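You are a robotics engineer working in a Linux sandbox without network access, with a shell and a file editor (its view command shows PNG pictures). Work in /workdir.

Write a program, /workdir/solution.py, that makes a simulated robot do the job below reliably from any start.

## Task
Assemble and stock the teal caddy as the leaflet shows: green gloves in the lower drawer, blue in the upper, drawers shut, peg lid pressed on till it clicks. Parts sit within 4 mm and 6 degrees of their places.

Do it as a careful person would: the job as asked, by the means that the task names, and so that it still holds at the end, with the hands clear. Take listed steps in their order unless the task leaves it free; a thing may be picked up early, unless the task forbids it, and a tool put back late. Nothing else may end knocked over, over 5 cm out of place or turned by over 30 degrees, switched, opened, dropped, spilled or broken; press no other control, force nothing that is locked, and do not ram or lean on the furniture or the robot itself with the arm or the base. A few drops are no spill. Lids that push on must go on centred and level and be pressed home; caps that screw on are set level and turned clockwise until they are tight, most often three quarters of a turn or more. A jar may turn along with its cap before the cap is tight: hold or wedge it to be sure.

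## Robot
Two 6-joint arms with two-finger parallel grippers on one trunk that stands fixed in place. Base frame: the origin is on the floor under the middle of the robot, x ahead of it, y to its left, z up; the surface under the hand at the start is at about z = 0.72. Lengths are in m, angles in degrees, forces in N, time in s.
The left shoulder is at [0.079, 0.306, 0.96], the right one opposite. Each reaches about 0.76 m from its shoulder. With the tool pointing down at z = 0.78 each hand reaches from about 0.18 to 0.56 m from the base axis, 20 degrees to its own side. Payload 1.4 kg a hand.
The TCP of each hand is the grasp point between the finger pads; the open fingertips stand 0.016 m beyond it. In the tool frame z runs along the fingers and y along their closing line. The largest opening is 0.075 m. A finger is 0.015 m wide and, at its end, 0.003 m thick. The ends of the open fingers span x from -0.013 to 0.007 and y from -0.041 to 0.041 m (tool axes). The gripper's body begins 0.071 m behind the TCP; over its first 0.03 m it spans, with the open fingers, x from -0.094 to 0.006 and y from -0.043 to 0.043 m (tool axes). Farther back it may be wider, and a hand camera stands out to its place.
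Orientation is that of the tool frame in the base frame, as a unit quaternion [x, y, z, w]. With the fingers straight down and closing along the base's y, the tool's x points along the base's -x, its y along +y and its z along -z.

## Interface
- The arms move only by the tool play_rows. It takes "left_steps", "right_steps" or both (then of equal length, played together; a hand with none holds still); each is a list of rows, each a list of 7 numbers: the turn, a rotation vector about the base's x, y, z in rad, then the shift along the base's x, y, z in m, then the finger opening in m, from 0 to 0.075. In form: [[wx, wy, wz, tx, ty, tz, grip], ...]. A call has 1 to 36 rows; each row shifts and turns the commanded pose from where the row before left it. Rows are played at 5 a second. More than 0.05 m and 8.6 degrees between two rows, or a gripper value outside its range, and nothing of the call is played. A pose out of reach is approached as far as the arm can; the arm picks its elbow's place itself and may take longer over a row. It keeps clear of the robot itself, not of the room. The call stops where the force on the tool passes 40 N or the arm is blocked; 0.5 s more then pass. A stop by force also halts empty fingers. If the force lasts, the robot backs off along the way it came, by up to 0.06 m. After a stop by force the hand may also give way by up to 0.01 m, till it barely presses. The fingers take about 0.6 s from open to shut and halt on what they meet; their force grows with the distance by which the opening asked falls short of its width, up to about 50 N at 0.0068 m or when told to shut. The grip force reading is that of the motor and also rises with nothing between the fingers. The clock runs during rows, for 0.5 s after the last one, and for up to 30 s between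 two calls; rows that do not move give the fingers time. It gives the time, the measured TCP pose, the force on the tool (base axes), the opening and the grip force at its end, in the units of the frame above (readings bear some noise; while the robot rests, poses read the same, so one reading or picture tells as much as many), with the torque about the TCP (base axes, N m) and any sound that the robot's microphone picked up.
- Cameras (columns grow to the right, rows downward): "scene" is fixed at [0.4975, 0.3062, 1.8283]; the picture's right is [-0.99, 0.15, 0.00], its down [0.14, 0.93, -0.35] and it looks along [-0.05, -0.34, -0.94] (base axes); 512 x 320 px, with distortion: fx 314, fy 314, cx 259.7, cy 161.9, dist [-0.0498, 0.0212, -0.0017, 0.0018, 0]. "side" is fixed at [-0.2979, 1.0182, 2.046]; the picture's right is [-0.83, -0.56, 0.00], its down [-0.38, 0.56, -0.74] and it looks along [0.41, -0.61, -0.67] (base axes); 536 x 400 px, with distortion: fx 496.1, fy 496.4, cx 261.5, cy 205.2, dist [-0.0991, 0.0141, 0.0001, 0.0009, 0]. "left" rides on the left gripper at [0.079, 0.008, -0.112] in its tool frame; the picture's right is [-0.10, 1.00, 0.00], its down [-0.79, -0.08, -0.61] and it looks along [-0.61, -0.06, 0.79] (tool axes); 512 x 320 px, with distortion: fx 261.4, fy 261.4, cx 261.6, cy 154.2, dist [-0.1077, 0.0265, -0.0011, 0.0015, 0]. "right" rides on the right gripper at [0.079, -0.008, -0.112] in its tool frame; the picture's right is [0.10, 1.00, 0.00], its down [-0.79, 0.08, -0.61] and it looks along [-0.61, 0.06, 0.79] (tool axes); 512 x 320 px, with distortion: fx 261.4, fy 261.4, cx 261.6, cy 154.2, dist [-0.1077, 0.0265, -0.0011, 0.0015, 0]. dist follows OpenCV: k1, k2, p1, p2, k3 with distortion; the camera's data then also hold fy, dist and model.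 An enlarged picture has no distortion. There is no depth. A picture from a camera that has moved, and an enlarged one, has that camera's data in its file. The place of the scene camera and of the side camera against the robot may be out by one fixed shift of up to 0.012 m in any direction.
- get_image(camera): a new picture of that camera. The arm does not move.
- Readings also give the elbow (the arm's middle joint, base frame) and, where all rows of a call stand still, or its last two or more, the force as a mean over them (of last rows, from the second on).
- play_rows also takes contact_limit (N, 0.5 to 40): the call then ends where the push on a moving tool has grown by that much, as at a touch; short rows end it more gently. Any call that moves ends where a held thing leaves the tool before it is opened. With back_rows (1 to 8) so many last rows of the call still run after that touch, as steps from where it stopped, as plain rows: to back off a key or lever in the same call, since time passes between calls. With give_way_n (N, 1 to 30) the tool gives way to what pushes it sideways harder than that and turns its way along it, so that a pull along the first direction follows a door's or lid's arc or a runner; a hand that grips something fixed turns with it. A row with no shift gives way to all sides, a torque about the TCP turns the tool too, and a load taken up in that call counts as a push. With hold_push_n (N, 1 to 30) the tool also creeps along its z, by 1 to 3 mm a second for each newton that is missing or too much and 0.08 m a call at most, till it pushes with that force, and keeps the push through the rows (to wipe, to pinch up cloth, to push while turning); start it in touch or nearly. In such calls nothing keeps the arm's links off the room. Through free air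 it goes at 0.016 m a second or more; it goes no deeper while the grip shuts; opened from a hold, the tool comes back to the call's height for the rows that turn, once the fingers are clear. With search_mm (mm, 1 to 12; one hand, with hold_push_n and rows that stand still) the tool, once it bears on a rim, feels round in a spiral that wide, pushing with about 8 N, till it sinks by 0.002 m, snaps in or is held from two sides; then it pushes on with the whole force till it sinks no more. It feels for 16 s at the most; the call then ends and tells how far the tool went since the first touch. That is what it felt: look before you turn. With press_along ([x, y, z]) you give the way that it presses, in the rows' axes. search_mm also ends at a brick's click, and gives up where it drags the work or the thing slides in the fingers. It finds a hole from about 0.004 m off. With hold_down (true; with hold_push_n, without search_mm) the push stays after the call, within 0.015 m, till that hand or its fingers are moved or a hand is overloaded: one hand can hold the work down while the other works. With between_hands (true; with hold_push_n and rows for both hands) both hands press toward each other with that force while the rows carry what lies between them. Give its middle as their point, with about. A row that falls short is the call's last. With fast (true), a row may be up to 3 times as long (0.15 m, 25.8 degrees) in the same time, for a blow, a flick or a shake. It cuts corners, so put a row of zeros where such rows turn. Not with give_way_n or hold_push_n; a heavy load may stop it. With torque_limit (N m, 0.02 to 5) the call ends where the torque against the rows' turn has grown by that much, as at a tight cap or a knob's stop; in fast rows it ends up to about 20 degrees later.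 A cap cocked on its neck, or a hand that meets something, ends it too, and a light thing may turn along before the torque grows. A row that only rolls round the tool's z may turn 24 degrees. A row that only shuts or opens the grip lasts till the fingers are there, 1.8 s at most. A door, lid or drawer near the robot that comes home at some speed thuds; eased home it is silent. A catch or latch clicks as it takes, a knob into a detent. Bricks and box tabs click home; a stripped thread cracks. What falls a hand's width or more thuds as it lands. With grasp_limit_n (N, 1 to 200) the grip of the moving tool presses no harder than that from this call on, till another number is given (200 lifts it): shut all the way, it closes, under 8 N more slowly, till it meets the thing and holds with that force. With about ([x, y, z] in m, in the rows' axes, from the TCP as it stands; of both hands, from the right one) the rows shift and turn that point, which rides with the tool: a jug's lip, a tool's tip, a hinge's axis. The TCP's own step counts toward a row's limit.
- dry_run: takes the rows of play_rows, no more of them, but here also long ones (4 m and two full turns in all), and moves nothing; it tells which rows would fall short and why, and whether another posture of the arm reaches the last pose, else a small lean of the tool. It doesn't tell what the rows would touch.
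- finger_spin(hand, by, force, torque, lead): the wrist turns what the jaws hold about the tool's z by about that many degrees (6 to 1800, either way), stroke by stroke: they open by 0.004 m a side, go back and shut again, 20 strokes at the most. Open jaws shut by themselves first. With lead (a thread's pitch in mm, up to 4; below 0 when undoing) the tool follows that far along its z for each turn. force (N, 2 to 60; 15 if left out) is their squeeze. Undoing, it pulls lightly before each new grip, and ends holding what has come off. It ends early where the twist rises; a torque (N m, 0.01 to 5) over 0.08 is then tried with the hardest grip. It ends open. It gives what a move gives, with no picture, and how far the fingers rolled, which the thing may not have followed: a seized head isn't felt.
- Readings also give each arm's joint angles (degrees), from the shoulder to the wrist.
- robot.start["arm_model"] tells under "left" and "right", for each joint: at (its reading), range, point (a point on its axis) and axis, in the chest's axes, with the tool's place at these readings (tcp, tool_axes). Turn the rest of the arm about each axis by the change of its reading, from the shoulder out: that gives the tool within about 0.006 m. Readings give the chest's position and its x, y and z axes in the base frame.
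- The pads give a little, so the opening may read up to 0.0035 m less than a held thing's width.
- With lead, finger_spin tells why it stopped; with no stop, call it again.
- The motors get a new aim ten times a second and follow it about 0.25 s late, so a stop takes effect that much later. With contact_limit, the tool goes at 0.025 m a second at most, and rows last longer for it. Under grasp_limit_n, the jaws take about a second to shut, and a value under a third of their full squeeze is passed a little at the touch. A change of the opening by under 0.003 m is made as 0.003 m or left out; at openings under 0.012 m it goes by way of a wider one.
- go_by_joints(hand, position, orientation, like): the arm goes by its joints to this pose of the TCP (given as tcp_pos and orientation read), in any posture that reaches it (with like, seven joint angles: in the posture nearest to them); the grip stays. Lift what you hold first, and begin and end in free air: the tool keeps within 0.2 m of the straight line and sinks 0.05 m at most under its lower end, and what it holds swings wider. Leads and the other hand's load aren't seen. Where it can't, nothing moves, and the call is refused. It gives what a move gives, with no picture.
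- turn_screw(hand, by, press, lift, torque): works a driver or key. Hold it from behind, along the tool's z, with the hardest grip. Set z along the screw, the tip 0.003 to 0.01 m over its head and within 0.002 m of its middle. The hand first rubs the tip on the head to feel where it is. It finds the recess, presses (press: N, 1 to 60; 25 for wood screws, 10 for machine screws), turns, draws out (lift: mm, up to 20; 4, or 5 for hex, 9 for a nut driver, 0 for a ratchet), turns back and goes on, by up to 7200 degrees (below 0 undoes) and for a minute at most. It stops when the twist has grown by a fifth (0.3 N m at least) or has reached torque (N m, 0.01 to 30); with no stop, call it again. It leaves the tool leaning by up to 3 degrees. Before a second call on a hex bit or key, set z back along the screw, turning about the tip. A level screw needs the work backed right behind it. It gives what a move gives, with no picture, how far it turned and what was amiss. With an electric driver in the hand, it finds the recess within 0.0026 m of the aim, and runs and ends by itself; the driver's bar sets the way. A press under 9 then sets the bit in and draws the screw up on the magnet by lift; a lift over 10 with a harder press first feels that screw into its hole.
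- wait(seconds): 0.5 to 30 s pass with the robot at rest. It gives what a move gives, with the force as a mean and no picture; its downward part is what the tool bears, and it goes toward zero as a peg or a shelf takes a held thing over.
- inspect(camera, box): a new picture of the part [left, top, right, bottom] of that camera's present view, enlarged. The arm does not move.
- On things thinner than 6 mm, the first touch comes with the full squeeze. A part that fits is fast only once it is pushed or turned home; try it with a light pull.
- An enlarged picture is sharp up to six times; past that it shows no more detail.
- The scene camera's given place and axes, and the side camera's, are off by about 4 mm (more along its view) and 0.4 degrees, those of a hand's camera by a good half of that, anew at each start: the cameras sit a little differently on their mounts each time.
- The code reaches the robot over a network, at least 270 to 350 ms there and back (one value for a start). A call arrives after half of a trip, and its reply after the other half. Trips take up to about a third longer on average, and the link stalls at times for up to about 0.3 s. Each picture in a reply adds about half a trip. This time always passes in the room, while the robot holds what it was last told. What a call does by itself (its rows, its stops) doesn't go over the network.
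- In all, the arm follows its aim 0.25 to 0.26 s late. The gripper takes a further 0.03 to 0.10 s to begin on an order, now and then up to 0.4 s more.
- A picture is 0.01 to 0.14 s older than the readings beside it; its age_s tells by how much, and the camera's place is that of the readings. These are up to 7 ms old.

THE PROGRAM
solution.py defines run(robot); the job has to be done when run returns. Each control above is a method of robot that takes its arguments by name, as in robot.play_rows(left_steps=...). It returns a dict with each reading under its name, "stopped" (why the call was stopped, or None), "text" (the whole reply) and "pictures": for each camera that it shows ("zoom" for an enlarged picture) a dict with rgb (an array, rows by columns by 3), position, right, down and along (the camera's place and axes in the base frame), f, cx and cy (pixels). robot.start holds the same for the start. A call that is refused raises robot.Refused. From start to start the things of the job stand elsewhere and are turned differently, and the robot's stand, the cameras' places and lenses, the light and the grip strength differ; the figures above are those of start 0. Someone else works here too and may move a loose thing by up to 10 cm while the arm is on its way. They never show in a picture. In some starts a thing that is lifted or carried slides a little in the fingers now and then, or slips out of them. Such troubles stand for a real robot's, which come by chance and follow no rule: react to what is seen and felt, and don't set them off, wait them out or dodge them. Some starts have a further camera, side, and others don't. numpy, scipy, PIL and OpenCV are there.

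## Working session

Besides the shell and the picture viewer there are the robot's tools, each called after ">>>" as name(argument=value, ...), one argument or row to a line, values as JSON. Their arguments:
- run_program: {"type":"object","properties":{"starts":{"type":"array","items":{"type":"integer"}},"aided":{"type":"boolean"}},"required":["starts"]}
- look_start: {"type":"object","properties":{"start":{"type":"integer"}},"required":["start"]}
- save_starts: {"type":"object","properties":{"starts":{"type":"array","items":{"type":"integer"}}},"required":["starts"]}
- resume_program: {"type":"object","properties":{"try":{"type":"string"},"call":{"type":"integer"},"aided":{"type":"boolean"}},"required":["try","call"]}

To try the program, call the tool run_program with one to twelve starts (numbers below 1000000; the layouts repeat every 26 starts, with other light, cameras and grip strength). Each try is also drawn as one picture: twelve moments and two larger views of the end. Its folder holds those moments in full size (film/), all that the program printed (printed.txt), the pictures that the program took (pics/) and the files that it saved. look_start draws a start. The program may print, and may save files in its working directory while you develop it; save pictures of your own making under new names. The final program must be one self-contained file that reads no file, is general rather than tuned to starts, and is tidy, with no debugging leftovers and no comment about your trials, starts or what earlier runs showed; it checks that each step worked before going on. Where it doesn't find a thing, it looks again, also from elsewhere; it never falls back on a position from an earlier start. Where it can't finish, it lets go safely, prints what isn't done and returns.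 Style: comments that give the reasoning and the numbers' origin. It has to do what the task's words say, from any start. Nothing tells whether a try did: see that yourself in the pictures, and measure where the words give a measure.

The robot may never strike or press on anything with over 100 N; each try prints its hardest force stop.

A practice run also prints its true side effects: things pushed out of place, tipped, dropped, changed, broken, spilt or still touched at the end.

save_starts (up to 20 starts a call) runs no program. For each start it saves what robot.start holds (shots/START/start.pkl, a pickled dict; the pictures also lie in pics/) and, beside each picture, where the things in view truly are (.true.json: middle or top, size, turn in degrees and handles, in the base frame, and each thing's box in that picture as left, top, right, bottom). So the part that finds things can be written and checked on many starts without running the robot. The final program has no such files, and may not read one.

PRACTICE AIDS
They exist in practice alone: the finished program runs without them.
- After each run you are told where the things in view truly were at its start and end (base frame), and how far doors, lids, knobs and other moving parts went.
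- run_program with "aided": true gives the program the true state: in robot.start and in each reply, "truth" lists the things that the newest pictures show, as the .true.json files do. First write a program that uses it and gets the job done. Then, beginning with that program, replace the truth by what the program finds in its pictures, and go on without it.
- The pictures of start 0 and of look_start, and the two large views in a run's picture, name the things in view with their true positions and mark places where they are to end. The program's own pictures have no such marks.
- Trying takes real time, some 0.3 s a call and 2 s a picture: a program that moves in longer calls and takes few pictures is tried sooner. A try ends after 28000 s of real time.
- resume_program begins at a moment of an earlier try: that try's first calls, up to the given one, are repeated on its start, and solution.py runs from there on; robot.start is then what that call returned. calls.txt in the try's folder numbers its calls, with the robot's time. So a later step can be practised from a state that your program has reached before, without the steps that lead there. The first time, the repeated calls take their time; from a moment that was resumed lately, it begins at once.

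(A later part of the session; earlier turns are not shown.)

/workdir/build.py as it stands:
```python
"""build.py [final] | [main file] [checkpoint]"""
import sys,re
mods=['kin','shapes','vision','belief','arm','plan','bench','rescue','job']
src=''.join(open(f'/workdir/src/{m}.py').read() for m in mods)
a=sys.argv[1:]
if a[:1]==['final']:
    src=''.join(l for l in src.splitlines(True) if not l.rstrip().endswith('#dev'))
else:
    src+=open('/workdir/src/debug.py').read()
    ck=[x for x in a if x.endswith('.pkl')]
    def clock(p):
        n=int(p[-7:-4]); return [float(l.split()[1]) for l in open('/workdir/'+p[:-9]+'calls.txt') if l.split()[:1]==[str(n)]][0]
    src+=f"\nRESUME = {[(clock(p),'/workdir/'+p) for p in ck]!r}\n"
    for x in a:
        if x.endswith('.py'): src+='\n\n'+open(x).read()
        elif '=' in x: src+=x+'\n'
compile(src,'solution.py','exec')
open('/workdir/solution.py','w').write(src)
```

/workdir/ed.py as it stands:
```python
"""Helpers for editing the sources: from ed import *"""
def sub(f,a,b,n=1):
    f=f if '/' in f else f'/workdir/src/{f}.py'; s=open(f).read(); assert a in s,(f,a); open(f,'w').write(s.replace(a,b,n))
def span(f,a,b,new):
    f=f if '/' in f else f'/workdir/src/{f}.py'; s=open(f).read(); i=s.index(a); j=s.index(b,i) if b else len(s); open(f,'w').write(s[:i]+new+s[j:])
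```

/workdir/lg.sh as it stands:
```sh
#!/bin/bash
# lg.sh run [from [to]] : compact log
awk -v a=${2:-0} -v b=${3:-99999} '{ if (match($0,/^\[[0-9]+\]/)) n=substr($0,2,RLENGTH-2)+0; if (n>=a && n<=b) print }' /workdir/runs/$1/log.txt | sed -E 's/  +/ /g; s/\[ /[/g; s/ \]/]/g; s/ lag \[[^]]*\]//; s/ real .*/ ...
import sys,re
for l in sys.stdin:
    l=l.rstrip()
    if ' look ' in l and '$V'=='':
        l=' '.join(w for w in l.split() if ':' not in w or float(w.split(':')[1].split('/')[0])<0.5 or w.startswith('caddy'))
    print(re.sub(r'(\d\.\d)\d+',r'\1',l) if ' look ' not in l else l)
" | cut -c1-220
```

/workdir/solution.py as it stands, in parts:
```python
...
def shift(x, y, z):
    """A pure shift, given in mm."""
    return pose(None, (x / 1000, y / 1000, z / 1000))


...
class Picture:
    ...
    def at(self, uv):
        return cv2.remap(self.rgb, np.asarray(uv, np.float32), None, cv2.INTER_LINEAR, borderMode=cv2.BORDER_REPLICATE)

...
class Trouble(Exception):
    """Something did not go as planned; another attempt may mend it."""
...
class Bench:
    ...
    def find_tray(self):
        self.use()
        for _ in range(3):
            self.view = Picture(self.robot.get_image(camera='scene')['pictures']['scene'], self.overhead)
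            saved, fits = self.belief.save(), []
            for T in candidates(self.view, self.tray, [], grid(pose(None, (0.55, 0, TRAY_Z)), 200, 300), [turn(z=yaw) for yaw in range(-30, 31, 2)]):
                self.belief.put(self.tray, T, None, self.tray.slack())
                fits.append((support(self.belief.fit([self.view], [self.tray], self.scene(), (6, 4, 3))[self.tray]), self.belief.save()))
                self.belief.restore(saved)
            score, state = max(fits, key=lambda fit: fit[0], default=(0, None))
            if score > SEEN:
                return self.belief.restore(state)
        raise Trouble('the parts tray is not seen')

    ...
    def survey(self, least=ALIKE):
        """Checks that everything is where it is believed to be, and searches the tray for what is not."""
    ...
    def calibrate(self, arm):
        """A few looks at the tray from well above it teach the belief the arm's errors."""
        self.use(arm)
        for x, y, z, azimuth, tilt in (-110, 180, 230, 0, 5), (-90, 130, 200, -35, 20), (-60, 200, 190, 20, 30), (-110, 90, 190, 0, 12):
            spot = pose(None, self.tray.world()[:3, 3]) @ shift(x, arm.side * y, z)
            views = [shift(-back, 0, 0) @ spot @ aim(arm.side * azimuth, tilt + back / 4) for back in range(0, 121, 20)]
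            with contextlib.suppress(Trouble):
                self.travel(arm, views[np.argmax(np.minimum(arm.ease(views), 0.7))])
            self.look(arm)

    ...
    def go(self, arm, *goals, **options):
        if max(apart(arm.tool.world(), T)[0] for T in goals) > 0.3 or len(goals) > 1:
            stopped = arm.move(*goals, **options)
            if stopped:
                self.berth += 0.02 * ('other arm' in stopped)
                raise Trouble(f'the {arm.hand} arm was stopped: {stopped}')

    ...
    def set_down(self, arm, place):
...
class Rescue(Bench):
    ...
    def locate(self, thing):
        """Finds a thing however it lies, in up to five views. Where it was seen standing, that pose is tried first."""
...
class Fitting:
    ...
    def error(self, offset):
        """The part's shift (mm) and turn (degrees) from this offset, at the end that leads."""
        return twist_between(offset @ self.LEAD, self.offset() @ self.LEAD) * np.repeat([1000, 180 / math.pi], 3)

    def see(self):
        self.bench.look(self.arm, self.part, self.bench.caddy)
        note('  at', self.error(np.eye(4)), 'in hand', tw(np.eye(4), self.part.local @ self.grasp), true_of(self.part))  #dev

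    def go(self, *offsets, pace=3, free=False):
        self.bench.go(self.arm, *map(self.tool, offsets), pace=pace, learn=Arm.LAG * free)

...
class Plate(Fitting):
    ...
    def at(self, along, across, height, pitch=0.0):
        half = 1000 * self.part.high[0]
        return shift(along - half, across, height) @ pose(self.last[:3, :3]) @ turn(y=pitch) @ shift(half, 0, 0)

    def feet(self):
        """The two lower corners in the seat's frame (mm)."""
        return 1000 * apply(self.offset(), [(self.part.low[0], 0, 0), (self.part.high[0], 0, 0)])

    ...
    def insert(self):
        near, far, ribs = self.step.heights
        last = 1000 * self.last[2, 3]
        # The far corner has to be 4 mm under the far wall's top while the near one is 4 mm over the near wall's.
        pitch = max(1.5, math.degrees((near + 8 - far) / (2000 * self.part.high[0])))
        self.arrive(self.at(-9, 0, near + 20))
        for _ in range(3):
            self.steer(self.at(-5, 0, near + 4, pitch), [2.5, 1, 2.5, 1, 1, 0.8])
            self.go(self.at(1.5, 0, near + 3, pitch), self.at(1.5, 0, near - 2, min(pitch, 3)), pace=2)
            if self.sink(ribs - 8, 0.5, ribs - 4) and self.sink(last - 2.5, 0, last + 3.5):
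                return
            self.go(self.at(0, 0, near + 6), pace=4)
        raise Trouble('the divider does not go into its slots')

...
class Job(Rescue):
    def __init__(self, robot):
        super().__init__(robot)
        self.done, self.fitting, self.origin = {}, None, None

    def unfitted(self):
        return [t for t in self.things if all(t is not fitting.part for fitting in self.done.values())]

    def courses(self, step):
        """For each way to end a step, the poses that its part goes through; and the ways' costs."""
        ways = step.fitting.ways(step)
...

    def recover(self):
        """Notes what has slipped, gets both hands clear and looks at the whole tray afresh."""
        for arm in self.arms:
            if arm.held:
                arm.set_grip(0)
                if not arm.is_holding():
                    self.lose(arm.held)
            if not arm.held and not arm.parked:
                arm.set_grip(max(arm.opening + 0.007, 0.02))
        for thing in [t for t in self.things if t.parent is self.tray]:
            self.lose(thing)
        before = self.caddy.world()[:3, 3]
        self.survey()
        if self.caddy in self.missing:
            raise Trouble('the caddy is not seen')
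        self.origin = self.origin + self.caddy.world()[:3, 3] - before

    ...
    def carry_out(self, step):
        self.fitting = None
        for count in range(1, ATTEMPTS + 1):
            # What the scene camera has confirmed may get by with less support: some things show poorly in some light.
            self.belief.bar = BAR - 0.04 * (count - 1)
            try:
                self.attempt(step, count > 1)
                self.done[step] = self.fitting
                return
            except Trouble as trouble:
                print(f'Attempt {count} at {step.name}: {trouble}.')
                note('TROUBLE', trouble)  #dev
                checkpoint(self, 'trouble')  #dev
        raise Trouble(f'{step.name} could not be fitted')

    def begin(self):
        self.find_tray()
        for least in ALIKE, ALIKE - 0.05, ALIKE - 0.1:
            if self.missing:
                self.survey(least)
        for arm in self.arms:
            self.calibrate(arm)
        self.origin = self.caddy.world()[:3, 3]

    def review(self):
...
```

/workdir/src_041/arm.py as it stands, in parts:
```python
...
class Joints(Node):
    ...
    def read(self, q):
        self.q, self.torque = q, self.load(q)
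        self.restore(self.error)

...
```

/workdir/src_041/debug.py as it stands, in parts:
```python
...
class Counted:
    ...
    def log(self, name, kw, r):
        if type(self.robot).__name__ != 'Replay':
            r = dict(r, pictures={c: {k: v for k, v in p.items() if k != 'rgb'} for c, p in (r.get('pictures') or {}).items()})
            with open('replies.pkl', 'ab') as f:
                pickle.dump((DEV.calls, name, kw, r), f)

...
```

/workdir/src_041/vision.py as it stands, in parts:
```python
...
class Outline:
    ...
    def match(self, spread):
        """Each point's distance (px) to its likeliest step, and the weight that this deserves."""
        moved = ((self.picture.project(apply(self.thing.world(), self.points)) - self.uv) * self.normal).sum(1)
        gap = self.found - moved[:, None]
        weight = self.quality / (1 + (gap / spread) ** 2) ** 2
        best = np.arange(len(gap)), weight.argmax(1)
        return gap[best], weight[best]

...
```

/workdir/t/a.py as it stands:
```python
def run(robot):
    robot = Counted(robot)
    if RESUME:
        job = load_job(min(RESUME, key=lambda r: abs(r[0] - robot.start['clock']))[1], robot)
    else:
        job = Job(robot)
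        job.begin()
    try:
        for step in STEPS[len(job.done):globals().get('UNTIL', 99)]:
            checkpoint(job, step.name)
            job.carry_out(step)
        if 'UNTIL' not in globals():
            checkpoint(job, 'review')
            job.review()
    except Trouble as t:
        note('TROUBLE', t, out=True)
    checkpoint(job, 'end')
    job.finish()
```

```bash
cd /workdir && ls runs/036_start232/*.pkl runs/032_start192/*.pkl; grep -n "TROUBLE\|left the tool" runs/036_start232/log.txt | head; grep -n "TROUBLE\|left the tool" runs/032_start192/log.txt | head; cat t/drop2.py t/drops.py; python3 -m pyflakes --version
```

```text
runs/032_start192/ck026.pkl
runs/032_start192/ck037.pkl
runs/032_start192/ck054.pkl
runs/032_start192/ck062.pkl
runs/032_start192/ck068.pkl
runs/032_start192/ck074.pkl
runs/032_start192/ck080.pkl
runs/032_start192/looks.pkl
runs/032_start192/replies.pkl
runs/036_start232/ck026.pkl
runs/036_start232/ck076.pkl
runs/036_start232/ck107.pkl
runs/036_start232/ck130.pkl
runs/036_start232/ck156.pkl
runs/036_start232/ck192.pkl
runs/036_start232/ck210.pkl
runs/036_start232/ck244.pkl
runs/036_start232/ck265.pkl
runs/036_start232/ck276.pkl
runs/036_start232/ck294.pkl
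runs/036_start232/ck318.pkl
runs/036_start232/ck376.pkl
runs/036_start232/ck405.pkl
runs/036_start232/ck438.pkl
runs/036_start232/ck472.pkl
runs/036_start232/ck506.pkl
runs/036_start232/ck543.pkl
runs/036_start232/ck577.pkl
runs/036_start232/ck594.pkl
runs/036_start232/ck604.pkl
runs/036_start232/ck611.pkl
runs/036_start232/ck618.pkl
runs/036_start232/ck625.pkl
runs/036_start232/ck632.pkl
runs/036_start232/looks.pkl
runs/036_start232/replies.pkl
370:[275]   r tcp [ 632.51 -215.24  840.46] lag [  58.76 -269.12  -49.13] F [0.5, 0.5, -0.4] op 0.00 stopped in row 8 (right hand): the held thing left the tool; the commanded pose is now the measured one
372:[276] TROUBLE the right arm was stopped: stopped in row 8 (right hand): the held thing left the tool; the commanded pose is now the measured one
399:[294] TROUBLE the lid is not where it was
433:[318] TROUBLE the fingers shut to 0.0 mm on the lid
774:[594] TROUBLE the caddy is not where it was
786:[604] TROUBLE the caddy is not seen
792:[611] TROUBLE the caddy is not seen
798:[618] TROUBLE the caddy is not seen
804:[625] TROUBLE the caddy is not seen
810:[632] TROUBLE the caddy is not seen
66:[36]   r tcp [ 568.19 -162.16  892.24] lag [  3.12 -43.77  32.72] F [0.4, -0.7, -0.3] op 0.00 stopped in row 16 (right hand): the held thing left the tool; the commanded pose is now the measured one
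68:[37] TROUBLE the right arm was stopped: stopped in row 16 (right hand): the held thing left the tool; the commanded pose is now the measured one
100:[54] TROUBLE the part is not seen, or neither arm can bring it to its place
115:[62] TROUBLE the part is not seen, or neither arm can bring it to its place
127:[68] TROUBLE the part is not seen, or neither arm can bring it to its place
139:[74] TROUBLE the part is not seen, or neither arm can bring it to its place
151:[80] TROUBLE the part is not seen, or neither arm can bring it to its place
153:[80] TROUBLE the long divider could not be fitted
def run(robot):
    """One step with a drop that makes the part tumble, then the program's own recovery."""
    seed = int(abs(robot.start['left_tcp_pos'][1] * 1e4 + robot.start['right_tcp_pos'][2] * 1e6))
    rng = np.random.default_rng(seed)
    robot = Counted(robot)
    if RESUME:
        job = load_job(min(RESUME, key=lambda r: abs(r[0] - robot.start['clock']))[1], robot)
        step = STEPS[job.chosen]
    else:
        job = Job(robot)
        job.begin()
        job.chosen = KINDS[seed % len(KINDS)]
        step = STEPS[job.chosen]
        for k in {1: [0], 2: [0], 3: [0], 5: [4], 9: [8]}.get(job.chosen, []):
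            job.carry_out(STEPS[k])
        if step.kind not in HANDY:
            job.arrange(STEPS[4])
        f = job.fitting = job.prepare(step)
        try:
            job.use(f.arm)
            job.pick(f.arm, f.part, f.grasp, f.width)
            arm, start = f.arm, f.arm.tool.world()
            lift = 25 + 25 * rng.random() + 15 * (step.kind in PLATES)
            job.go(arm, shift(0, 0, lift) @ start, pace=10)
            for _ in range(200):
                a = rng.uniform(0, 2 * math.pi)
                lean = rng.uniform(15, 35) if step.kind not in PLATES else rng.uniform(0, 10)
                T = shift(*rng.normal(0, 25, 2), lift) @ start
                T = pose(turn(lean * math.cos(a), lean * math.sin(a))[:3, :3] @ T[:3, :3], T[:3, 3])
                if arm.ease([T])[0] > 0.1 and job.relief().rise([T], job.body(arm), 4)[0] < 0:
                    job.go(arm, T, pace=10)
                    break
            arm.release()
            arm.play([[0] * 6 + [arm.grip]] * 4)
            note('DROPPED', step.name, truths(step.kind), out=True)
        except Trouble as t:
            note('TROUBLE before the drop', t, out=True)
        checkpoint(job, 'dropped')
    for count in range(2, ATTEMPTS + 1):
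        job.belief.bar = BAR - 0.04 * (count - 1)
        try:
            job.attempt(step, not (RESUME and count == 2 and globals().get('DIRECT')))
            note('DONE', step.name, 'in attempt', count, truths(step.kind), out=True)
            break
        except Trouble as t:
            note('TROUBLE', t, out=True)
            checkpoint(job, 'trouble')
    checkpoint(job, 'end')
    job.finish()
def drop_hook(arm, row):
    """Lets the held thing go at this row of the next long call."""
    def play(rows, **options):
        if len(rows) < 7 or not arm.held:
            return Arm.play(arm, rows, **options)
        del arm.play
        k = min(row, len(rows) - 2)
        rows = [r if i < k else r[:6] + [min(arm.width + 0.014, 0.075)] for i, r in enumerate(rows[:k + 4])]
        Arm.play(arm, rows)
        Arm.play(arm, [[0] * 7] * 3)
        arm.command, arm.adrift = arm.take(arm.robot.wait(seconds=1)), False
        arm.command = arm.chain.forward(arm.joints.q)
        arm.aim, arm.way, arm.bias, arm.adrift = arm.joints.q, np.zeros(6), np.zeros(6), True
        note('DROPPED at row', k, 'of', len(rows))
        return 'the held thing left the tool'
    arm.play = play
python3.13: No module named pyflakes
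```

View /workdir/runs/036_start232/film.png

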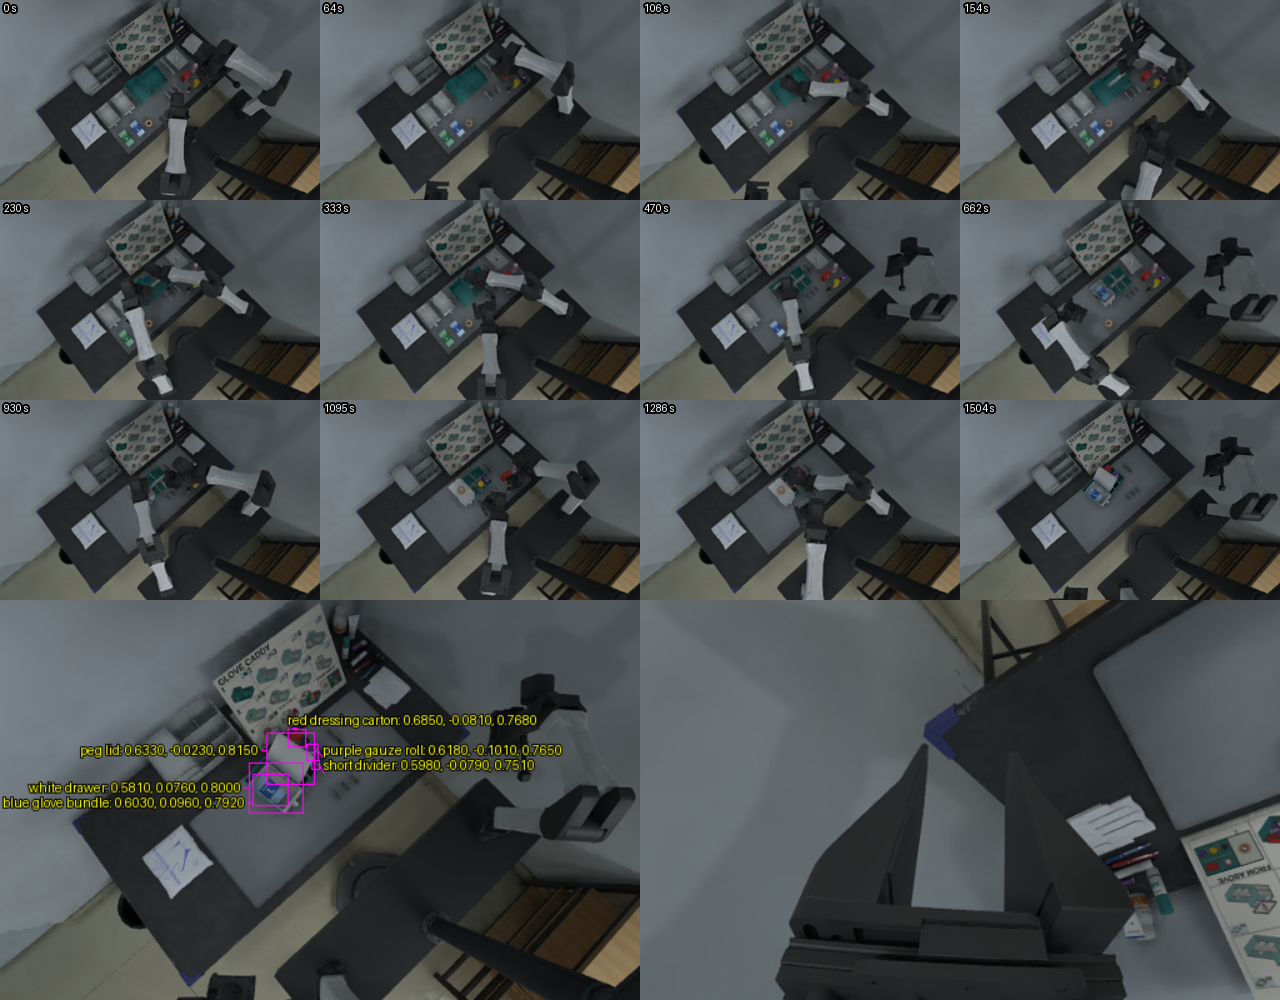

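```bash
cd /workdir && ./lg.sh 036_start232 265 380 | grep -v "route top" | cut -c1-190 | head -100; echo ...; ./lg.sh 036_start232 570 610 | cut -c1-190 | head -60
```

```text
[265] look left caddy:0.91/166
[265] check the blue gloves [0.4 0.3 0.7 -0.0 -0.2 0.1] 0.9/78 off [-4 -1 -1] tilt 0
[265] checkpoint the peg lid
[265] plan the peg lid right 1.3 turn 0.0 last 0.0 at [0. 0. 33.] azimuth 60 tilt 50
[266] l tcp [201.8 450.1 960.4] F [0.9, 0.8, 0.3] op 61.6
[267] l tcp [542.2 220.6 956.6] F [1.1, 0.5, 0.4] op 61.6
[268] look left caddy:0.85/97
[268] watch 0.9 0.9 [542.5 222.5 956.3]
[269] r tcp [617.6 -312.5 802.8] F [-1.6, 0.2, 0.2] op 40.0
[270] look right caddy:0.88/83
[271] r tcp [615.4 -312.1 777.6] F [-1.2, 0.9, 0.0] op 40.0
[272] look right caddy:0.88/68 short:0.37/9
[273] r tcp [616.0 -312.5 756.0] F [-1.9, 1.2, 0.9] op 40.0
[274] r tcp [617. -312.4 755.9] F [-0.8, -1.0, 0.4] op 21.2
[275] r tcp [632.5 -215.2 840.4] F [0.5, 0.5, -0.4] op 0.0 stopped in row 8 (right hand): the held thing left the tool; the commanded pose is now the measured one
[276] r tcp [632.5 -215.2 840.5] F [-0.2, -0.9, -0.6] op 0.0
[276] TROUBLE the right arm was stopped: stopped in row 8 (right hand): the held thing left the tool; the commanded pose is now the measured one
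[276] checkpoint trouble
[277] l tcp [542.9 221.2 956.7] F [-0.6, -0.2, -0.9] op 68.6
[278] r tcp [632.5 -215.2 840.5] F [0.1, -0.2, -0.3] op 0.0
[279] r tcp [632.5 -215.3 840.5] F [0.8, 0.4, -1.0] op 20.0
[280] l tcp [198.0 450.2 961.3] F [0.1, 0.3, 0.0] op 68.6
[281] r tcp [632. -214.7 863.8] F [1.1, 0.2, 0.0] op 20.0
[282] r tcp [199.5 -449.0 960.2] F [0.7, -0.1, 0.2] op 20.0
[288] left lid 0.4 4.0
[288] found lid 0.5 [600.7 -283.6] 84.0
[288] left lid 0.4 3.1
[288] plan the peg lid right 1.0 turn 180.0 last 0.0 at [0. 0. 33.] azimuth -130 tilt 50
[289] l tcp [531.9 217.8 955.6] F [-1.7, -0.1, -1.2] op 68.6
[290] look left caddy:0.84/100
[290] watch 0.9 0.9 [532.2 219.4 955.3]
[291] r tcp [602.1 -285.3 802.3] F [-0.1, 0.2, 1.1] op 40.0
[292] reconsider lid 0.4 0.4
[292] reconsider arms 0.3 0.4
[292] look right lid:0.41/122
[293] r tcp [606.2 -280.9 785.3] F [-3.5, -1.5, 2.0] op 40.0
[294] reconsider lid 0.3 0.4
[294] reconsider arms 0.3 0.3
[294] look right lid:0.32/145
[294] TROUBLE the lid is not where it was
[294] checkpoint trouble
[295] l tcp [533.9 217.5 953.1] F [0.9, -0.2, 0.3] op 74.6
[296] r tcp [606.2 -281.5 785.6] F [-0.5, -0.8, 1.6] op 46.9
[297] l tcp [200.1 450.0 960.9] F [0.6, -0.4, -0.3] op 74.6
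[298] r tcp [199.2 -445.6 959.5] F [0.4, -0.3, 0.9] op 47.0
[304] lost lid 0.4 1.4
[304] left lid 0.4 4.0
[304] found lid 0.4 [601.1 -281.7] -94.8
[304] left lid 0.4 3.2
[304] plan the peg lid right 1.3 turn 0.0 last 0.0 at [0. 0. 33.] azimuth 50 tilt 50
[305] l tcp [513.5 210.2 954.3] F [-1.7, -0.1, 0.1] op 74.6
[306] look left caddy:0.81/131
[306] watch 0.9 0.9 [513.5 212.1 954.2]
[307] r tcp [603.0 -282.5 800.0] F [-0.3, 0.2, 1.2] op 40.0
[308] reconsider lid 0.3 0.4
[308] reconsider arms 0.3 0.3
[308] look right lid:0.36/117
[309] r tcp [606.7 -282.1 785.2] F [0.3, -0.3, 1.8] op 40.0
[310] reconsider lid 0.3 0.4
[310] reconsider arms 0.3 0.3
[310] look right lid:0.34/142
[311] r tcp [608.5 -283.6 783.8] F [0.1, 0.3, 2.0] op 39.8
[312] r tcp [607.8 -282.6 783.0] F [0.0, -0.3, 3.6] op 40.0
[313] r tcp [607.7 -282.6 782.7] F [1.3, -0.6, 2.8] op 40.0
[314] r tcp [613.9 -283.6 775.7] F [-0.9, 0.0, 7.6] op 39.8
[315] r tcp [614.8 -283.9 775.0] F [-0.4, -0.5, 7.6] op 39.8
[316] r tcp [615.3 -284.0 774.9] F [0.1, 0.9, 7.1] op 39.8
[317] r tcp [615.6 -284.7 773.9] F [-2.8, -0.7, 7.4] op 40.0
[318] r tcp [619.5 -278.9 774.8] F [0.1, -0.3, 5.6] op 0.0
[318] TROUBLE the fingers shut to 0.0 mm on the lid
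[318] checkpoint trouble
[319] l tcp [514.4 210.3 954.4] F [-1.0, 0.2, -0.1] op 74.6
[320] r tcp [613.7 -284.7 773.3] F [-0.1, -0.3, 6.6] op 20.0
[321] l tcp [199.8 450.9 963.0] F [0.2, -0.3, 0.2] op 74.6
[322] r tcp [195.3 -437.8 951.5] F [0.0, -0.9, -0.4] op 20.0
[328] lost lid 0.4 20.2
[328] found lid 0.6 [603.3 -267.5] -6.0
[328] left lid 0.4 3.1
[328] plan the peg lid right 1.3 turn 0.0 last 0.0 at [0. 0. 33.] azimuth 50 tilt 50
[329] l tcp [542.0 217.0 954.7] F [-1.0, 0.2, -0.3] op 74.6
[330] look left caddy:0.84/100
[330] watch 0.9 0.9 [541.8 218.7 954.3]
[331] r tcp [591.8 -267.4 793.6] F [-2.8, -0.5, 1.5] op 40.0
[332] reconsider lid 0.4 0.4
[332] look right caddy:0.89/139 lid:0.42/150
[333] r tcp [601.0 -264.5 794.7] F [0.3, -1.4, 0.6] op 40.0
[334] r tcp [601.5 -264.6 777.1] F [1.8, -0.7, -0.4] op 40.0
[335] reconsider lid 0.4 0.4
[335] look right caddy:0.87/119 short:0.36/16 lid:0.41/171
[336] r tcp [603.2 -265.8 759.5] F [-4.7, 1.0, 2.3] op 40.0
[337] r tcp [602.1 -263.6 756.7] F [-1.5, 1.0, -0.3] op 40.0
[338] r tcp [601.6 -262.8 757.8] F [-0.5, -0.2, 1.1] op 21.2
[339] r tcp [574.0 45.5 876.6] F [-2.2, -1.0, -1.6] op 21.2
[341] reconsider lid 0.4 0.5
[341] look right caddy:0.94/116 drawer:0.49/10 lid:0.47/309
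[341] at [-6.0 -4.7 26.0 2.7 -2.0 -0.1] in hand [-0.9 0.0 -8.4 -0. -4.9 -0.0] off [-4 -1 -1] tilt 6
[342] r tcp [581.8 51.6 861.3] F [-1.3, -0.8, -0.1] op 21.1
[344] reconsider lid 0.4 0.6
[344] look right caddy:0.80/131 pink:0.45/28
[344] at [-0.1 -0.0 12.8 2.4 -0.0 1.5] in hand [-0.9 -0.3 -10.5 -2.3 -6.7 0.0] off [-5 -1 1] tilt 3
...
[570] look right caddy:0.81/285 short:0.04/11
[570] at [2.8 -0.0 2. 0.2 -0.4 0.0] in hand [-1.8 0.0 0.8 0.1 1.6 -0.2] off [-6 -2 0] tilt 2
[571] r tcp [614.0 -40.7 833.9] F [1.4, 0.2, -1.2] op 23.8
[573] look right caddy:0.84/277 short:0.08/9
[573] at [0.0 0.5 1.8 -0.1 0. 0.0] in hand [-1.8 0.0 0.9 0.1 1.7 -0.2] off [-5 -2 1] tilt 2
[574] r tcp [614.5 -40.0 835.1] F [1.4, 0.3, -0.4] op 28.7
[575] r tcp [615.6 -38.9 875.8] F [-0.2, -0.4, -0.7] op 28.7
[577] look right caddy:0.79/152 purple:0.46/90
[577] check the pink bottle [0.5 0.9 -0.6 -0.7 0.2 0.0] 0.5/100 off [-6 -2 -1] tilt 0
[577] checkpoint review
[578] look left caddy:0.75/113 purple:0.38/35 drawer:0.49/28
[578] check the lower drawer [0.1 0.1 0.3 -0.2 -0.2 -0.1] 0.6/23 off [-5 -1 0] tilt 0
[579] reconsider drawer 0.5 0.6
[579] look left caddy:0.76/110 purple:0.39/35
[579] check the upper drawer [-4.4 2.3 -7.6 0.7 3.2 0.9] 0.6/27 off [-8 1 -3] tilt 0
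[579] plan the upper drawer left 0.1 turn 0.0 last 0.0 at [-92. 0. 26.] azimuth 0 tilt 40
[579] route top 960.0 ease 1.0
[580] r tcp [201.1 -449.7 963.9] F [0.5, -1.0, 0.6] op 28.7
[580] route top 1036.4 ease 1.0
[581] l tcp [198.8 450.6 959.2] F [0.8, 0.5, -0.2] op 55.8
[581] route top 963.9 ease 1.0
[582] r tcp [388.0 -130.1 908.6] F [-1.3, -0.7, -0.4] op 28.7
[583] look right caddy:0.76/99 drawer:0.46/30
[583] watch 0.9 0.9 [388.4 -128.8 909.0]
[583] route top 959.2 ease 1.0
[584] l tcp [481.3 48.1 853.0] F [0.2, -0.8, -0.1] op 27.8
[586] look left caddy:0.81/253
[587] l tcp [484.4 47. 826.9] F [2.6, -2.4, -0.3] op 27.8
[589] look left caddy:0.84/280 pink:0.46/130
[590] l tcp [482.4 47.8 805.2] F [2.0, -1.7, 0.2] op 27.8
[591] l tcp [482.2 48. 804.9] F [-1.2, 0.8, 0.9] op 9.2
[591] route top 934.5 ease 1.0
[592] l tcp [321.9 35.9 845.1] F [-2.9, 0.2, 2.2] op 9.2
[594] reconsider caddy 0.0 0.1
[594] reconsider arms 0.1 0.2
[594] reconsider drawer 0.4 0.5
[594] look left caddy:0.05/167 yellow:0.41/17 red:0.17/14 purple:0.11/42 drawer:0.08/65 tape:0.07/82 lid:0.13/50 brown:0.04/29 drawer:0.49/197
[594] TROUBLE the caddy is not where it was
[594] checkpoint trouble
[595] l tcp [321.9 36.1 844.9] F [-1.1, -0.6, -0.4] op 9.1
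[596] r tcp [388.6 -129.5 908.8] F [-0.1, -0.4, -0.2] op 35.8
[596] route top 960.0 ease 1.0
[597] l tcp [199.0 452.7 955.3] F [0.8, 0.4, -1.0] op 9.1 heard: pop
[597] route top 960.0 ease 1.0
[598] r tcp [201.1 -450.9 960.4] F [1.3, 0.0, 0.0] op 35.8
[604] lost caddy 0.0 23.2
[604] left caddy 0.3 14.3
[604] left caddy 0.3 14.3
[604] left caddy 0.3 14.3
[604] TROUBLE the caddy is not seen
[604] checkpoint trouble
[605] l tcp [199.0 452.7 955.5] F [0.5, -0.1, -0.7] op 9.1
```

```bash
cd /workdir && cat > steps.py <<'EOF'
import sys,re
for d in sys.argv[1:]:
    L=open(d+'/log.txt').read().splitlines()
    cur=None; out=[]; n=0; extra=''
    for l in L:
        m=re.match(r'\[(\d+)\] checkpoint (the .*|review|end) real',l)
        if m:
            if cur: out.append(f"{cur}:{n}{extra}")
            cur=''.join(w[0] for w in m.group(2).split()[1:])[:3] or m.group(2)[:3]; n=0; extra=''
        elif re.search(r'\]\s+at \[',l): n+=1
        elif ' rub ' in l: extra+='r'
        elif 'TROUBLE' in l: extra+='!'
        elif 'NO WATCHER' in l: extra+='W'
        elif '] check ' in l: extra+='.'
    print(d[9:],' '.join(out))
EOF
python3 steps.py runs/041_start2?? runs/036_start2??
```

```text
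start261 ld:6. bd:6. frd:6. fld:4. ld:7. gg:3. ud:9. bg:2. pl:4 tr:4. pgr:7. yt:8. bb:5. rc:6. pb:6. rev:0...
start262 ld:4. bd:4. frd:4. fld:5.. ld:7. gg:4!!. ud:7!. bg:6. pl:6 tr:4. pgr:6. yt:5. bb:6. rc:7. pb:15. rev:0...
start263 ld:6. bd:7. frd:4. fld:7. ld:7!. gg:4. ud:7. bg:3. pl:9 tr:5. pgr:6. yt:5. bb:6. rc:6. pb:7. rev:0...
start264 ld:7. bd:6rr. frd:4. fld:5. ld:8. gg:3!. ud:7. bg:8. pl:6 tr:4. pgr:9. yt:5. bb:8. rc:7. pb:9. rev:0...
start265 ld:5. bd:5r. frd:4. fld:4. ld:8. gg:6. ud:7. bg:6. pl:5 tr:4. pgr:6. yt:5. bb:8. rc:6. pb:7. rev:0..
start266 ld:7. bd:15rrr. frd:4. fld:5. ld:7. gg:3. ud:8. bg:3. pl:4 tr:6. pgr:5. yt:5. bb:6. rc:5. pb:6. rev:0..
start267 ld:4. bd:7. frd:4. fld:4. ld:7. gg:6. ud:7. bg:6. pl:4 tr:6. pgr:7. yt:6. bb:7. rc:5. pb:9. rev:0..
start268 ld:6. bd:7. frd:6. fld:5. ld:7. gg:5. ud:7. bg:7. pl:3 tr:5. pgr:9. yt:5. bb:8. rc:6. pb:8. rev:0..
start269 ld:5. bd:4. frd:5. fld:4. ld:7. gg:3. ud:7!. bg:3. pl:7 tr:5. pgr:5. yt:5. bb:10. rc:6. pb:5. rev:0..
start270 ld:6. bd:4. frd:4. fld:7. ld:7. gg:4. ud:7. bg:3. pl:8 tr:5. pgr:5. yt:6. bb:9. rc:5. pb:7. rev:0..
start271 ld:7. bd:4. frd:5. fld:4. ld:7. gg:5. ud:9. bg:3. pl:4 tr:6. pgr:6. yt:6. bb:8. rc:5. pb:6. rev:0...
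start272 ld:5. bd:4. frd:6. fld:7. ld:7. gg:4. ud:9. bg:2. pl:27! tr:4. pgr:7. yt:7. bb:9. rc:8. pb:7. rev:0..
start232 ld:7. bd:5. frd:4. fld:4. ld:7. gg:4. ud:7. bg:4. pl:11!!! tr:4. pgr:6. yt:7. bb:7. rc:8. pb:7. rev:0..!!!!!!!
start233 ld:7. bd:8r. frd:7. fld:6. ld:7. gg:6. ud:8. bg:3. pl:4 tr:7. pgr:7. yt:7. bb:13!. rc:5. pb:11. rev:0...
start234 ld:6. bd:8r. frd:7r. fld:7. ld:7. gg:4. ud:7. bg:6. pl:6 tr:4. pgr:7. yt:8. bb:9. rc:7. pb:5. rev:0..
start235 ld:6. bd:4. frd:4. fld:6. ld:7. gg:3. ud:7. bg:3. pl:8 tr:4. pgr:7. yt:5. bb:6. rc:5. pb:8. rev:0...
start236 ld:4. bd:7. frd:8r. fld:4. ld:8!. gg:3. ud:7. bg:6. pl:4! tr:5. pgr:7. yt:6. bb:5. rc:7. pb:7. rev:0..
start237 ld:5r. bd:5. frd:4. fld:8!. ld:7. gg:4. ud:7. bg:8!. pl:4 tr:4. pgr:9. yt:8. bb:9. rc:5. pb:13. rev:0..
start238 ld:13!!!!!. bd:5. frd:4. fld:5. ld:7. gg:4. ud:7. bg:4. pl:3 tr:5. pgr:6. yt:6. bb:6. rc:7. pb:6. rev:0...
start239 ld:7. bd:4. frd:4. fld:4. ld:7. gg:3. ud:7. bg:4. pl:5 tr:4. pgr:6. yt:5. bb:9. rc:8. pb:5. rev:0..
start240 ld:7. bd:15rrr. frd:4. fld:7. ld:7. gg:9. ud:8. bg:7. pl:6 tr:6. pgr:6. yt:6. bb:6. rc:7. pb:6. rev:0..
start241 ld:7. bd:4.. frd:7. fld:4.. ld:7. gg:3. ud:8. bg:4. pl:5 tr:6. pgr:6. yt:5. bb:8. rc:5. pb:8. rev:0..
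start242 ld:5. bd:9rr. frd:4. fld:4. ld:7. gg:2. ud:7. bg:4. pl:6 tr:4. pgr:8. yt:8. bb:11. rc:5. pb:7. rev:0..
start243 ld:4. bd:4. frd:4. fld:5. ld:8. gg:4. ud:8. bg:3. pl:8 tr:5. pgr:6. yt:5. bb:5. rc:7. pb:8. rev:0..
```

```bash
cd /workdir && for r in 041_start266 036_start240 041_start264; do echo == $r; ./lg.sh $r | awk '/checkpoint the back divider/,/checkpoint the front right/' | grep -E " at \[|rub|plan|watch|slid" | cut -c1-170; done
```

```text
== 041_start266
[77] slide right [644.3 -141.4] -19.9 to [631.1 -104.3] 0.0 at 0.0 tilt 55.0
[95] slid [-0.4 -1.4 0.2 0.0 0. -0.1] [(635, -103, 776, -89.0, 0)]
[95] plan the back divider right 0.0 turn 0.0 last 0.0 at [-5. 0. 42.] azimuth 0 tilt 40
[98] watch 0.2 0.1 [467.3 68.5 1043.5]
[107] at [-11.3 1.4 75.3 0.1 0.4 0.1] in hand [1.3 0.0 0.5 -0.0 0.4 -0.0] off [-3 -5 -1] tilt 0
[110] at [-9.8 -0.5 58.5 -0.2 6.5 -0.1] in hand [1.7 -0. 0.1 -0.0 0.5 -0.0] off [-3 -5 -1] tilt 6
[113] at [-5.0 0.6 62.9 0.1 6.0 0.0] in hand [1.6 -0.0 0.0 -0.0 0.7 -0.0] off [-2 -5 0] tilt 6
[116] at [-5.6 0.1 55.5 0.0 6.0 0.] in hand [1.7 -0.0 0.1 -0.1 0.5 -0.0] off [-3 -4 -1] tilt 6
[119] at [-6.1 -0.6 62.1 -0.3 6.0 0.4] in hand [1.5 -0.0 -0.0 -0.1 0.5 -0.0] off [-3 -5 0] tilt 6
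[123] at [20.8 3.2 57.6 0.5 -3.7 -0.5] in hand [1.0 -0.0 0.6 -0.1 0.2 -0.0] off [-3 -5 -1] tilt 4
[123] rub 1.5
[126] at [20.9 4.4 57.8 0.7 -4.3 -0.5] in hand [1.2 -0.0 0.1 -0.1 0.2 -0.0] off [-4 -4 -1] tilt 4
[126] rub 2.5
[129] at [21.3 5.6 57.0 1.1 -4.4 -0.0] in hand [1.3 -0.0 0.9 -0.1 0.1 -0.0] off [-2 -5 -1] tilt 5
[129] rub 3.5
[132] at [21.7 6.6 57.3 1.2 -4.3 -0.1] in hand [1.2 -0. 0.7 -0.1 0.2 -0.0] off [-2 -5 -1] tilt 5
[136] at [-11.5 1.5 57. -0.0 6.8 0.0] in hand [2. -0.0 -1.2 -0.1 0.5 -0.0] off [-2 -5 -1] tilt 7
[139] at [-9.9 0.8 55.8 0.0 6.7 0.0] in hand [2.4 -0.0 -0.5 -0.1 0.4 -0.0] off [-3 -5 -1] tilt 7
[142] at [-8.6 -2.1 55.8 -0.3 6.5 -0.1] in hand [2.9 -0.0 -0.8 -0.1 0.4 -0.0] off [-2 -4 -1] tilt 6
[145] at [-10.1 -2.2 56.0 -0.2 6.7 -0.1] in hand [2.5 -0.0 -0.5 -0.1 0.4 -0.0] off [-3 -5 -1] tilt 7
[149] at [-1.0 -0.7 14.8 -0.4 2. -0.0] in hand [1.8 -0.0 0.2 -0.2 0.2 -0.0] off [-4 -5 -1] tilt 2
[152] at [-0.6 -0.0 0.8 -0.3 1.0 0.2] in hand [2.1 -0.0 -0.1 -0.1 0.6 -0.0] off [-4 -4 -1] tilt 1
== 036_start240
[78] slide right [646.7 -135.2] -17.3 to [631.4 -104.8] 0.0 at 0.0 tilt 55.0
[98] slid [0.6 -2.0 0.1 0.0 0. -0.2] [(635, -102, 776, -89.0, 0)]
[98] plan the back divider right 1.2 turn 0.0 last 0.0 at [-5. 0. 42.] azimuth 0 tilt 40
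[101] watch 0.1 0.1 [467.5 70.5 1039.9]
[110] at [-8.3 0.2 78.5 -0.2 0.0 -0.1] in hand [1.0 0.0 -0.3 -0.0 -0.0 0.0] off [-3 -6 0] tilt 0
[113] at [-8.9 2.9 58.1 0.3 6.2 0.6] in hand [1.5 0.0 -0.4 -0.0 0.0 -0.0] off [-2 -6 -1] tilt 6
[116] at [-9.8 -1.1 58.5 -0.1 6.6 -0.0] in hand [2.6 0.0 -1.4 -0.0 0.0 -0.0] off [-1 -6 -1] tilt 6
[119] at [-5.0 -1.1 56.0 0.1 5.7 -0.2] in hand [2.5 0.0 -1.0 -0.1 0.0 -0.0] off [-2 -7 -1] tilt 5
[122] at [-6.5 -0.7 67.5 0.1 5.5 0.1] in hand [2.2 0.0 -1.2 -0.1 0.0 -0.0] off [-2 -6 0] tilt 5
[126] at [19.5 3.6 57.5 1.1 -4.0 -1.0] in hand [0.8 0.0 -0.1 -0.1 -0.7 -0.0] off [-2 -7 -1] tilt 4
[126] rub 1.5
[129] at [20.1 4.4 57.5 0.9 -4.1 -0.1] in hand [1.0 0.0 -0.2 -0.0 -0.5 -0.0] off [-2 -7 -1] tilt 4
[129] rub 2.5
[132] at [20.4 4.7 57.2 0.9 -4.5 -0.2] in hand [1.0 0.0 -0.2 -0.0 -0.3 -0.0] off [-2 -6 -1] tilt 5
[132] rub 3.5
[135] at [20.7 5.0 57.4 1.0 -4.5 -0.2] in hand [1.1 0.0 -0.3 -0.0 -0.2 -0.0] off [-1 -6 -1] tilt 5
[139] at [-13.0 3.5 57.1 0.1 6.6 0.2] in hand [0.8 0.0 -0.9 -0.0 -0.3 -0.0] off [-2 -6 0] tilt 6
[142] at [-9.0 0.4 57.0 0.2 5.6 0.1] in hand [2.8 0.0 -1.4 -0.1 -0.7 -0.0] off [-3 -5 1] tilt 5
[145] at [-9.9 -3.2 59.6 -0.0 6. -0.2] in hand [2.8 0.0 0.6 -0.1 -0.6 -0.1] off [-2 -5 0] tilt 6
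[148] at [-8.9 -0.9 56.9 0.4 6. 0.1] in hand [1.9 0.0 -1.0 -0.1 -0.5 -0.1] off [-3 -5 1] tilt 6
[152] at [-0.7 -0.0 24.3 -0.3 2.0 -0.4] in hand [1.0 0.0 -0.3 -0.1 -0.2 -0.1] off [-3 -6 0] tilt 2
[155] at [0.2 -0.0 0.6 -0.1 0.0 0.4] in hand [1.6 0.0 -1.1 -0.1 -0.3 -0.1] off [-3 -6 0] tilt 0
== 041_start264
[79] slide right [595.2 -88.2] -17.4 to [578.1 -54.2] 0.0 at 0.0 tilt 50.0
[96] slid [0.3 -3.4 0.1 0.0 0.0 -0.1] [(584, -59, 776, -90.0, 0)]
[96] plan the back divider right 0.0 turn 0.0 last 0.0 at [-5. 0. 42.] azimuth 0 tilt 35
[99] watch 0.2 0.2 [485.5 95.9 1001.7]
[108] at [-12. 2.1 76.1 0.3 1.0 0.0] in hand [-1.3 0. 1.1 0.0 0.2 0.0] off [-4 1 -1] tilt 1
[111] at [-4.4 0.5 59.1 -0.1 5.8 -0.1] in hand [-1.1 0. 1.2 0.1 0.0 0.0] off [-4 0 -1] tilt 6
[115] at [0.5 -0.6 26.9 0.3 0.8 0.0] in hand [-1.2 0.0 1.3 0.1 0.1 0.0] off [-5 1 0] tilt 1
[118] at [-2.4 -0.2 3.5 -0.0 3.1 0.2] in hand [0.7 0.0 3.4 0.1 3.0 0.0] off [-6 1 1] tilt 1
[118] rub 1.5
[121] at [0.4 -0.1 2.7 0.0 -2.7 0.2] in hand [2.4 0.0 5.1 0.1 -0.1 0.0] off [-5 1 0] tilt 3
[121] rub 2.5
[124] at [0.2 0.1 0.8 -0.1 -0.5 -0.0] in hand [2.5 0.0 5.3 0.1 -0.7 0.0] off [-6 0 0] tilt 1
```

```bash
cd /workdir && cat > /tmp/e2.py <<'EOF'
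from ed import *
sub('job', '''            for _ in range(3):
                self.see()
                x, y, z = self.error(np.eye(4))[:3]
                if z < 3.2 and math.hypot(x, y) < 2:
                    break
                self.go(*[shift(-0.7 * x + a, -0.7 * y + b, 0) for a, b in ((0, 0), (2, 2), (-2, 2), (-2, -2), (2, -2))], shift(0, 0, -3), pace=2)
''', '''            for r in 2, 3, 4:
                self.see()
                x, y, z = self.error(np.eye(4))[:3]
                if z < 3.2 and math.hypot(x, y) < 2:
                    break
                square = (0, 0), (r, r), (-r, r), (-r, -r), (r, -r)
                self.go(*[shift(a - 0.7 * x, b - 0.7 * y, 0) for a, b in square], shift(0, 0, -3), pace=2)
''')
sub('job', '''            self.go(self.at(1.5, 0, near + 3, pitch), self.at(1.5, 0, near - 2, min(pitch, 3)), pace=2)
''', '''            # At full stretch friction may leave the arm so high that the far corner would ride over its wall.
            if self.feet()[1, 2] > far - 2:
                self.go(self.at(-7, 0, near + 1, pitch), pace=2)
            self.go(self.at(1.5, 0, near + 3, pitch), self.at(1.5, 0, near - 2, min(pitch, 3)), pace=2)
''')
sub('job', '''        self.survey()
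        if self.caddy in self.missing:
            raise Trouble('the caddy is not seen')
''', '''        self.survey()
        self.find_caddy()
''')
sub('job', '''    def recover(self):
''', '''    def find_caddy(self):
        """Where the scene camera has missed the caddy, the hands look for it."""
        if self.caddy in self.missing:
            self.locate(self.caddy)
        if self.caddy in self.missing:
            raise Trouble('the caddy is not seen')

    def recover(self):
''')
sub('job', '''            self.calibrate(arm)
        self.origin''', '''            self.calibrate(arm)
        self.find_caddy()
        self.origin''')
sub('job', '''        self.done, self.fitting, self.origin = {}, None, None
''', '''        self.done, self.fitting, self.origin = {}, None, None

    @property
    def mishaps(self):
        """What is worth another attempt: a fit that breaks down numerically raises ValueError."""
        return Trouble, self.robot.Refused, ValueError
''')
sub('job', '''            except Trouble as trouble:
                print(f'Attempt''', '''            except self.mishaps as trouble:
                print(f'Attempt''')
sub('job', '''    except Trouble as trouble:
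        print(f'Giving up''', '''    except job.mishaps as trouble:
        print(f'Giving up''')
sub('job', '''                with contextlib.suppress(Trouble):
                    self.set_down(arm, arm.source)''', '''                with contextlib.suppress(*self.mishaps):
                    self.set_down(arm, arm.source)''')
EOF
python3 /tmp/e2.py && python3 build.py final && wc solution.py && awk 'length>140' solution.py | wc -l && awk 'length>130' solution.py | wc -l && awk 'length>120' solution.py | wc -l; python3 - <<'EOF'
import ast,collections,re
src=open('/workdir/solution.py').read()
t=ast.parse(src)
names=collections.Counter(re.findall(r'[A-Za-z_]\w*',src))
for n in ast.walk(t):
    if isinstance(n,(ast.FunctionDef,ast.ClassDef)) and names[n.name]<2: print('unused def',n.name)
    if isinstance(n,ast.FunctionDef):
        st={x.id for x in ast.walk(n) if isinstance(x,ast.Name) and isinstance(x.ctx,ast.Store)}|{a.arg for a in n.args.args}
        ld={x.id for x in ast.walk(n) if isinstance(x,ast.Name) and isinstance(x.ctx,ast.Load)}
        u=st-ld-{'_','self'}
        if u: print(n.name,u)
for n in t.body:
    if isinstance(n,ast.Assign):
        for x in ast.walk(n.targets[0]):
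            if isinstance(x,ast.Name) and names[x.id]<2: print('unused',x.id)
attrs=collections.Counter(); 
for x in ast.walk(t):
    if isinstance(x,ast.Attribute): attrs[(x.attr,type(x.ctx).__name__)]+=1
print([a for a,c in attrs if c=='Store' and (a,'Load') not in attrs])
EOF
```

```text
  2447  15954 126301 solution.py
8
32
90
ways {'step'}
ways {'step'}
[]
```

```bash
cd /workdir && python3 build.py t/a.py && cp -r src src_042
```

```text
(no output)
```

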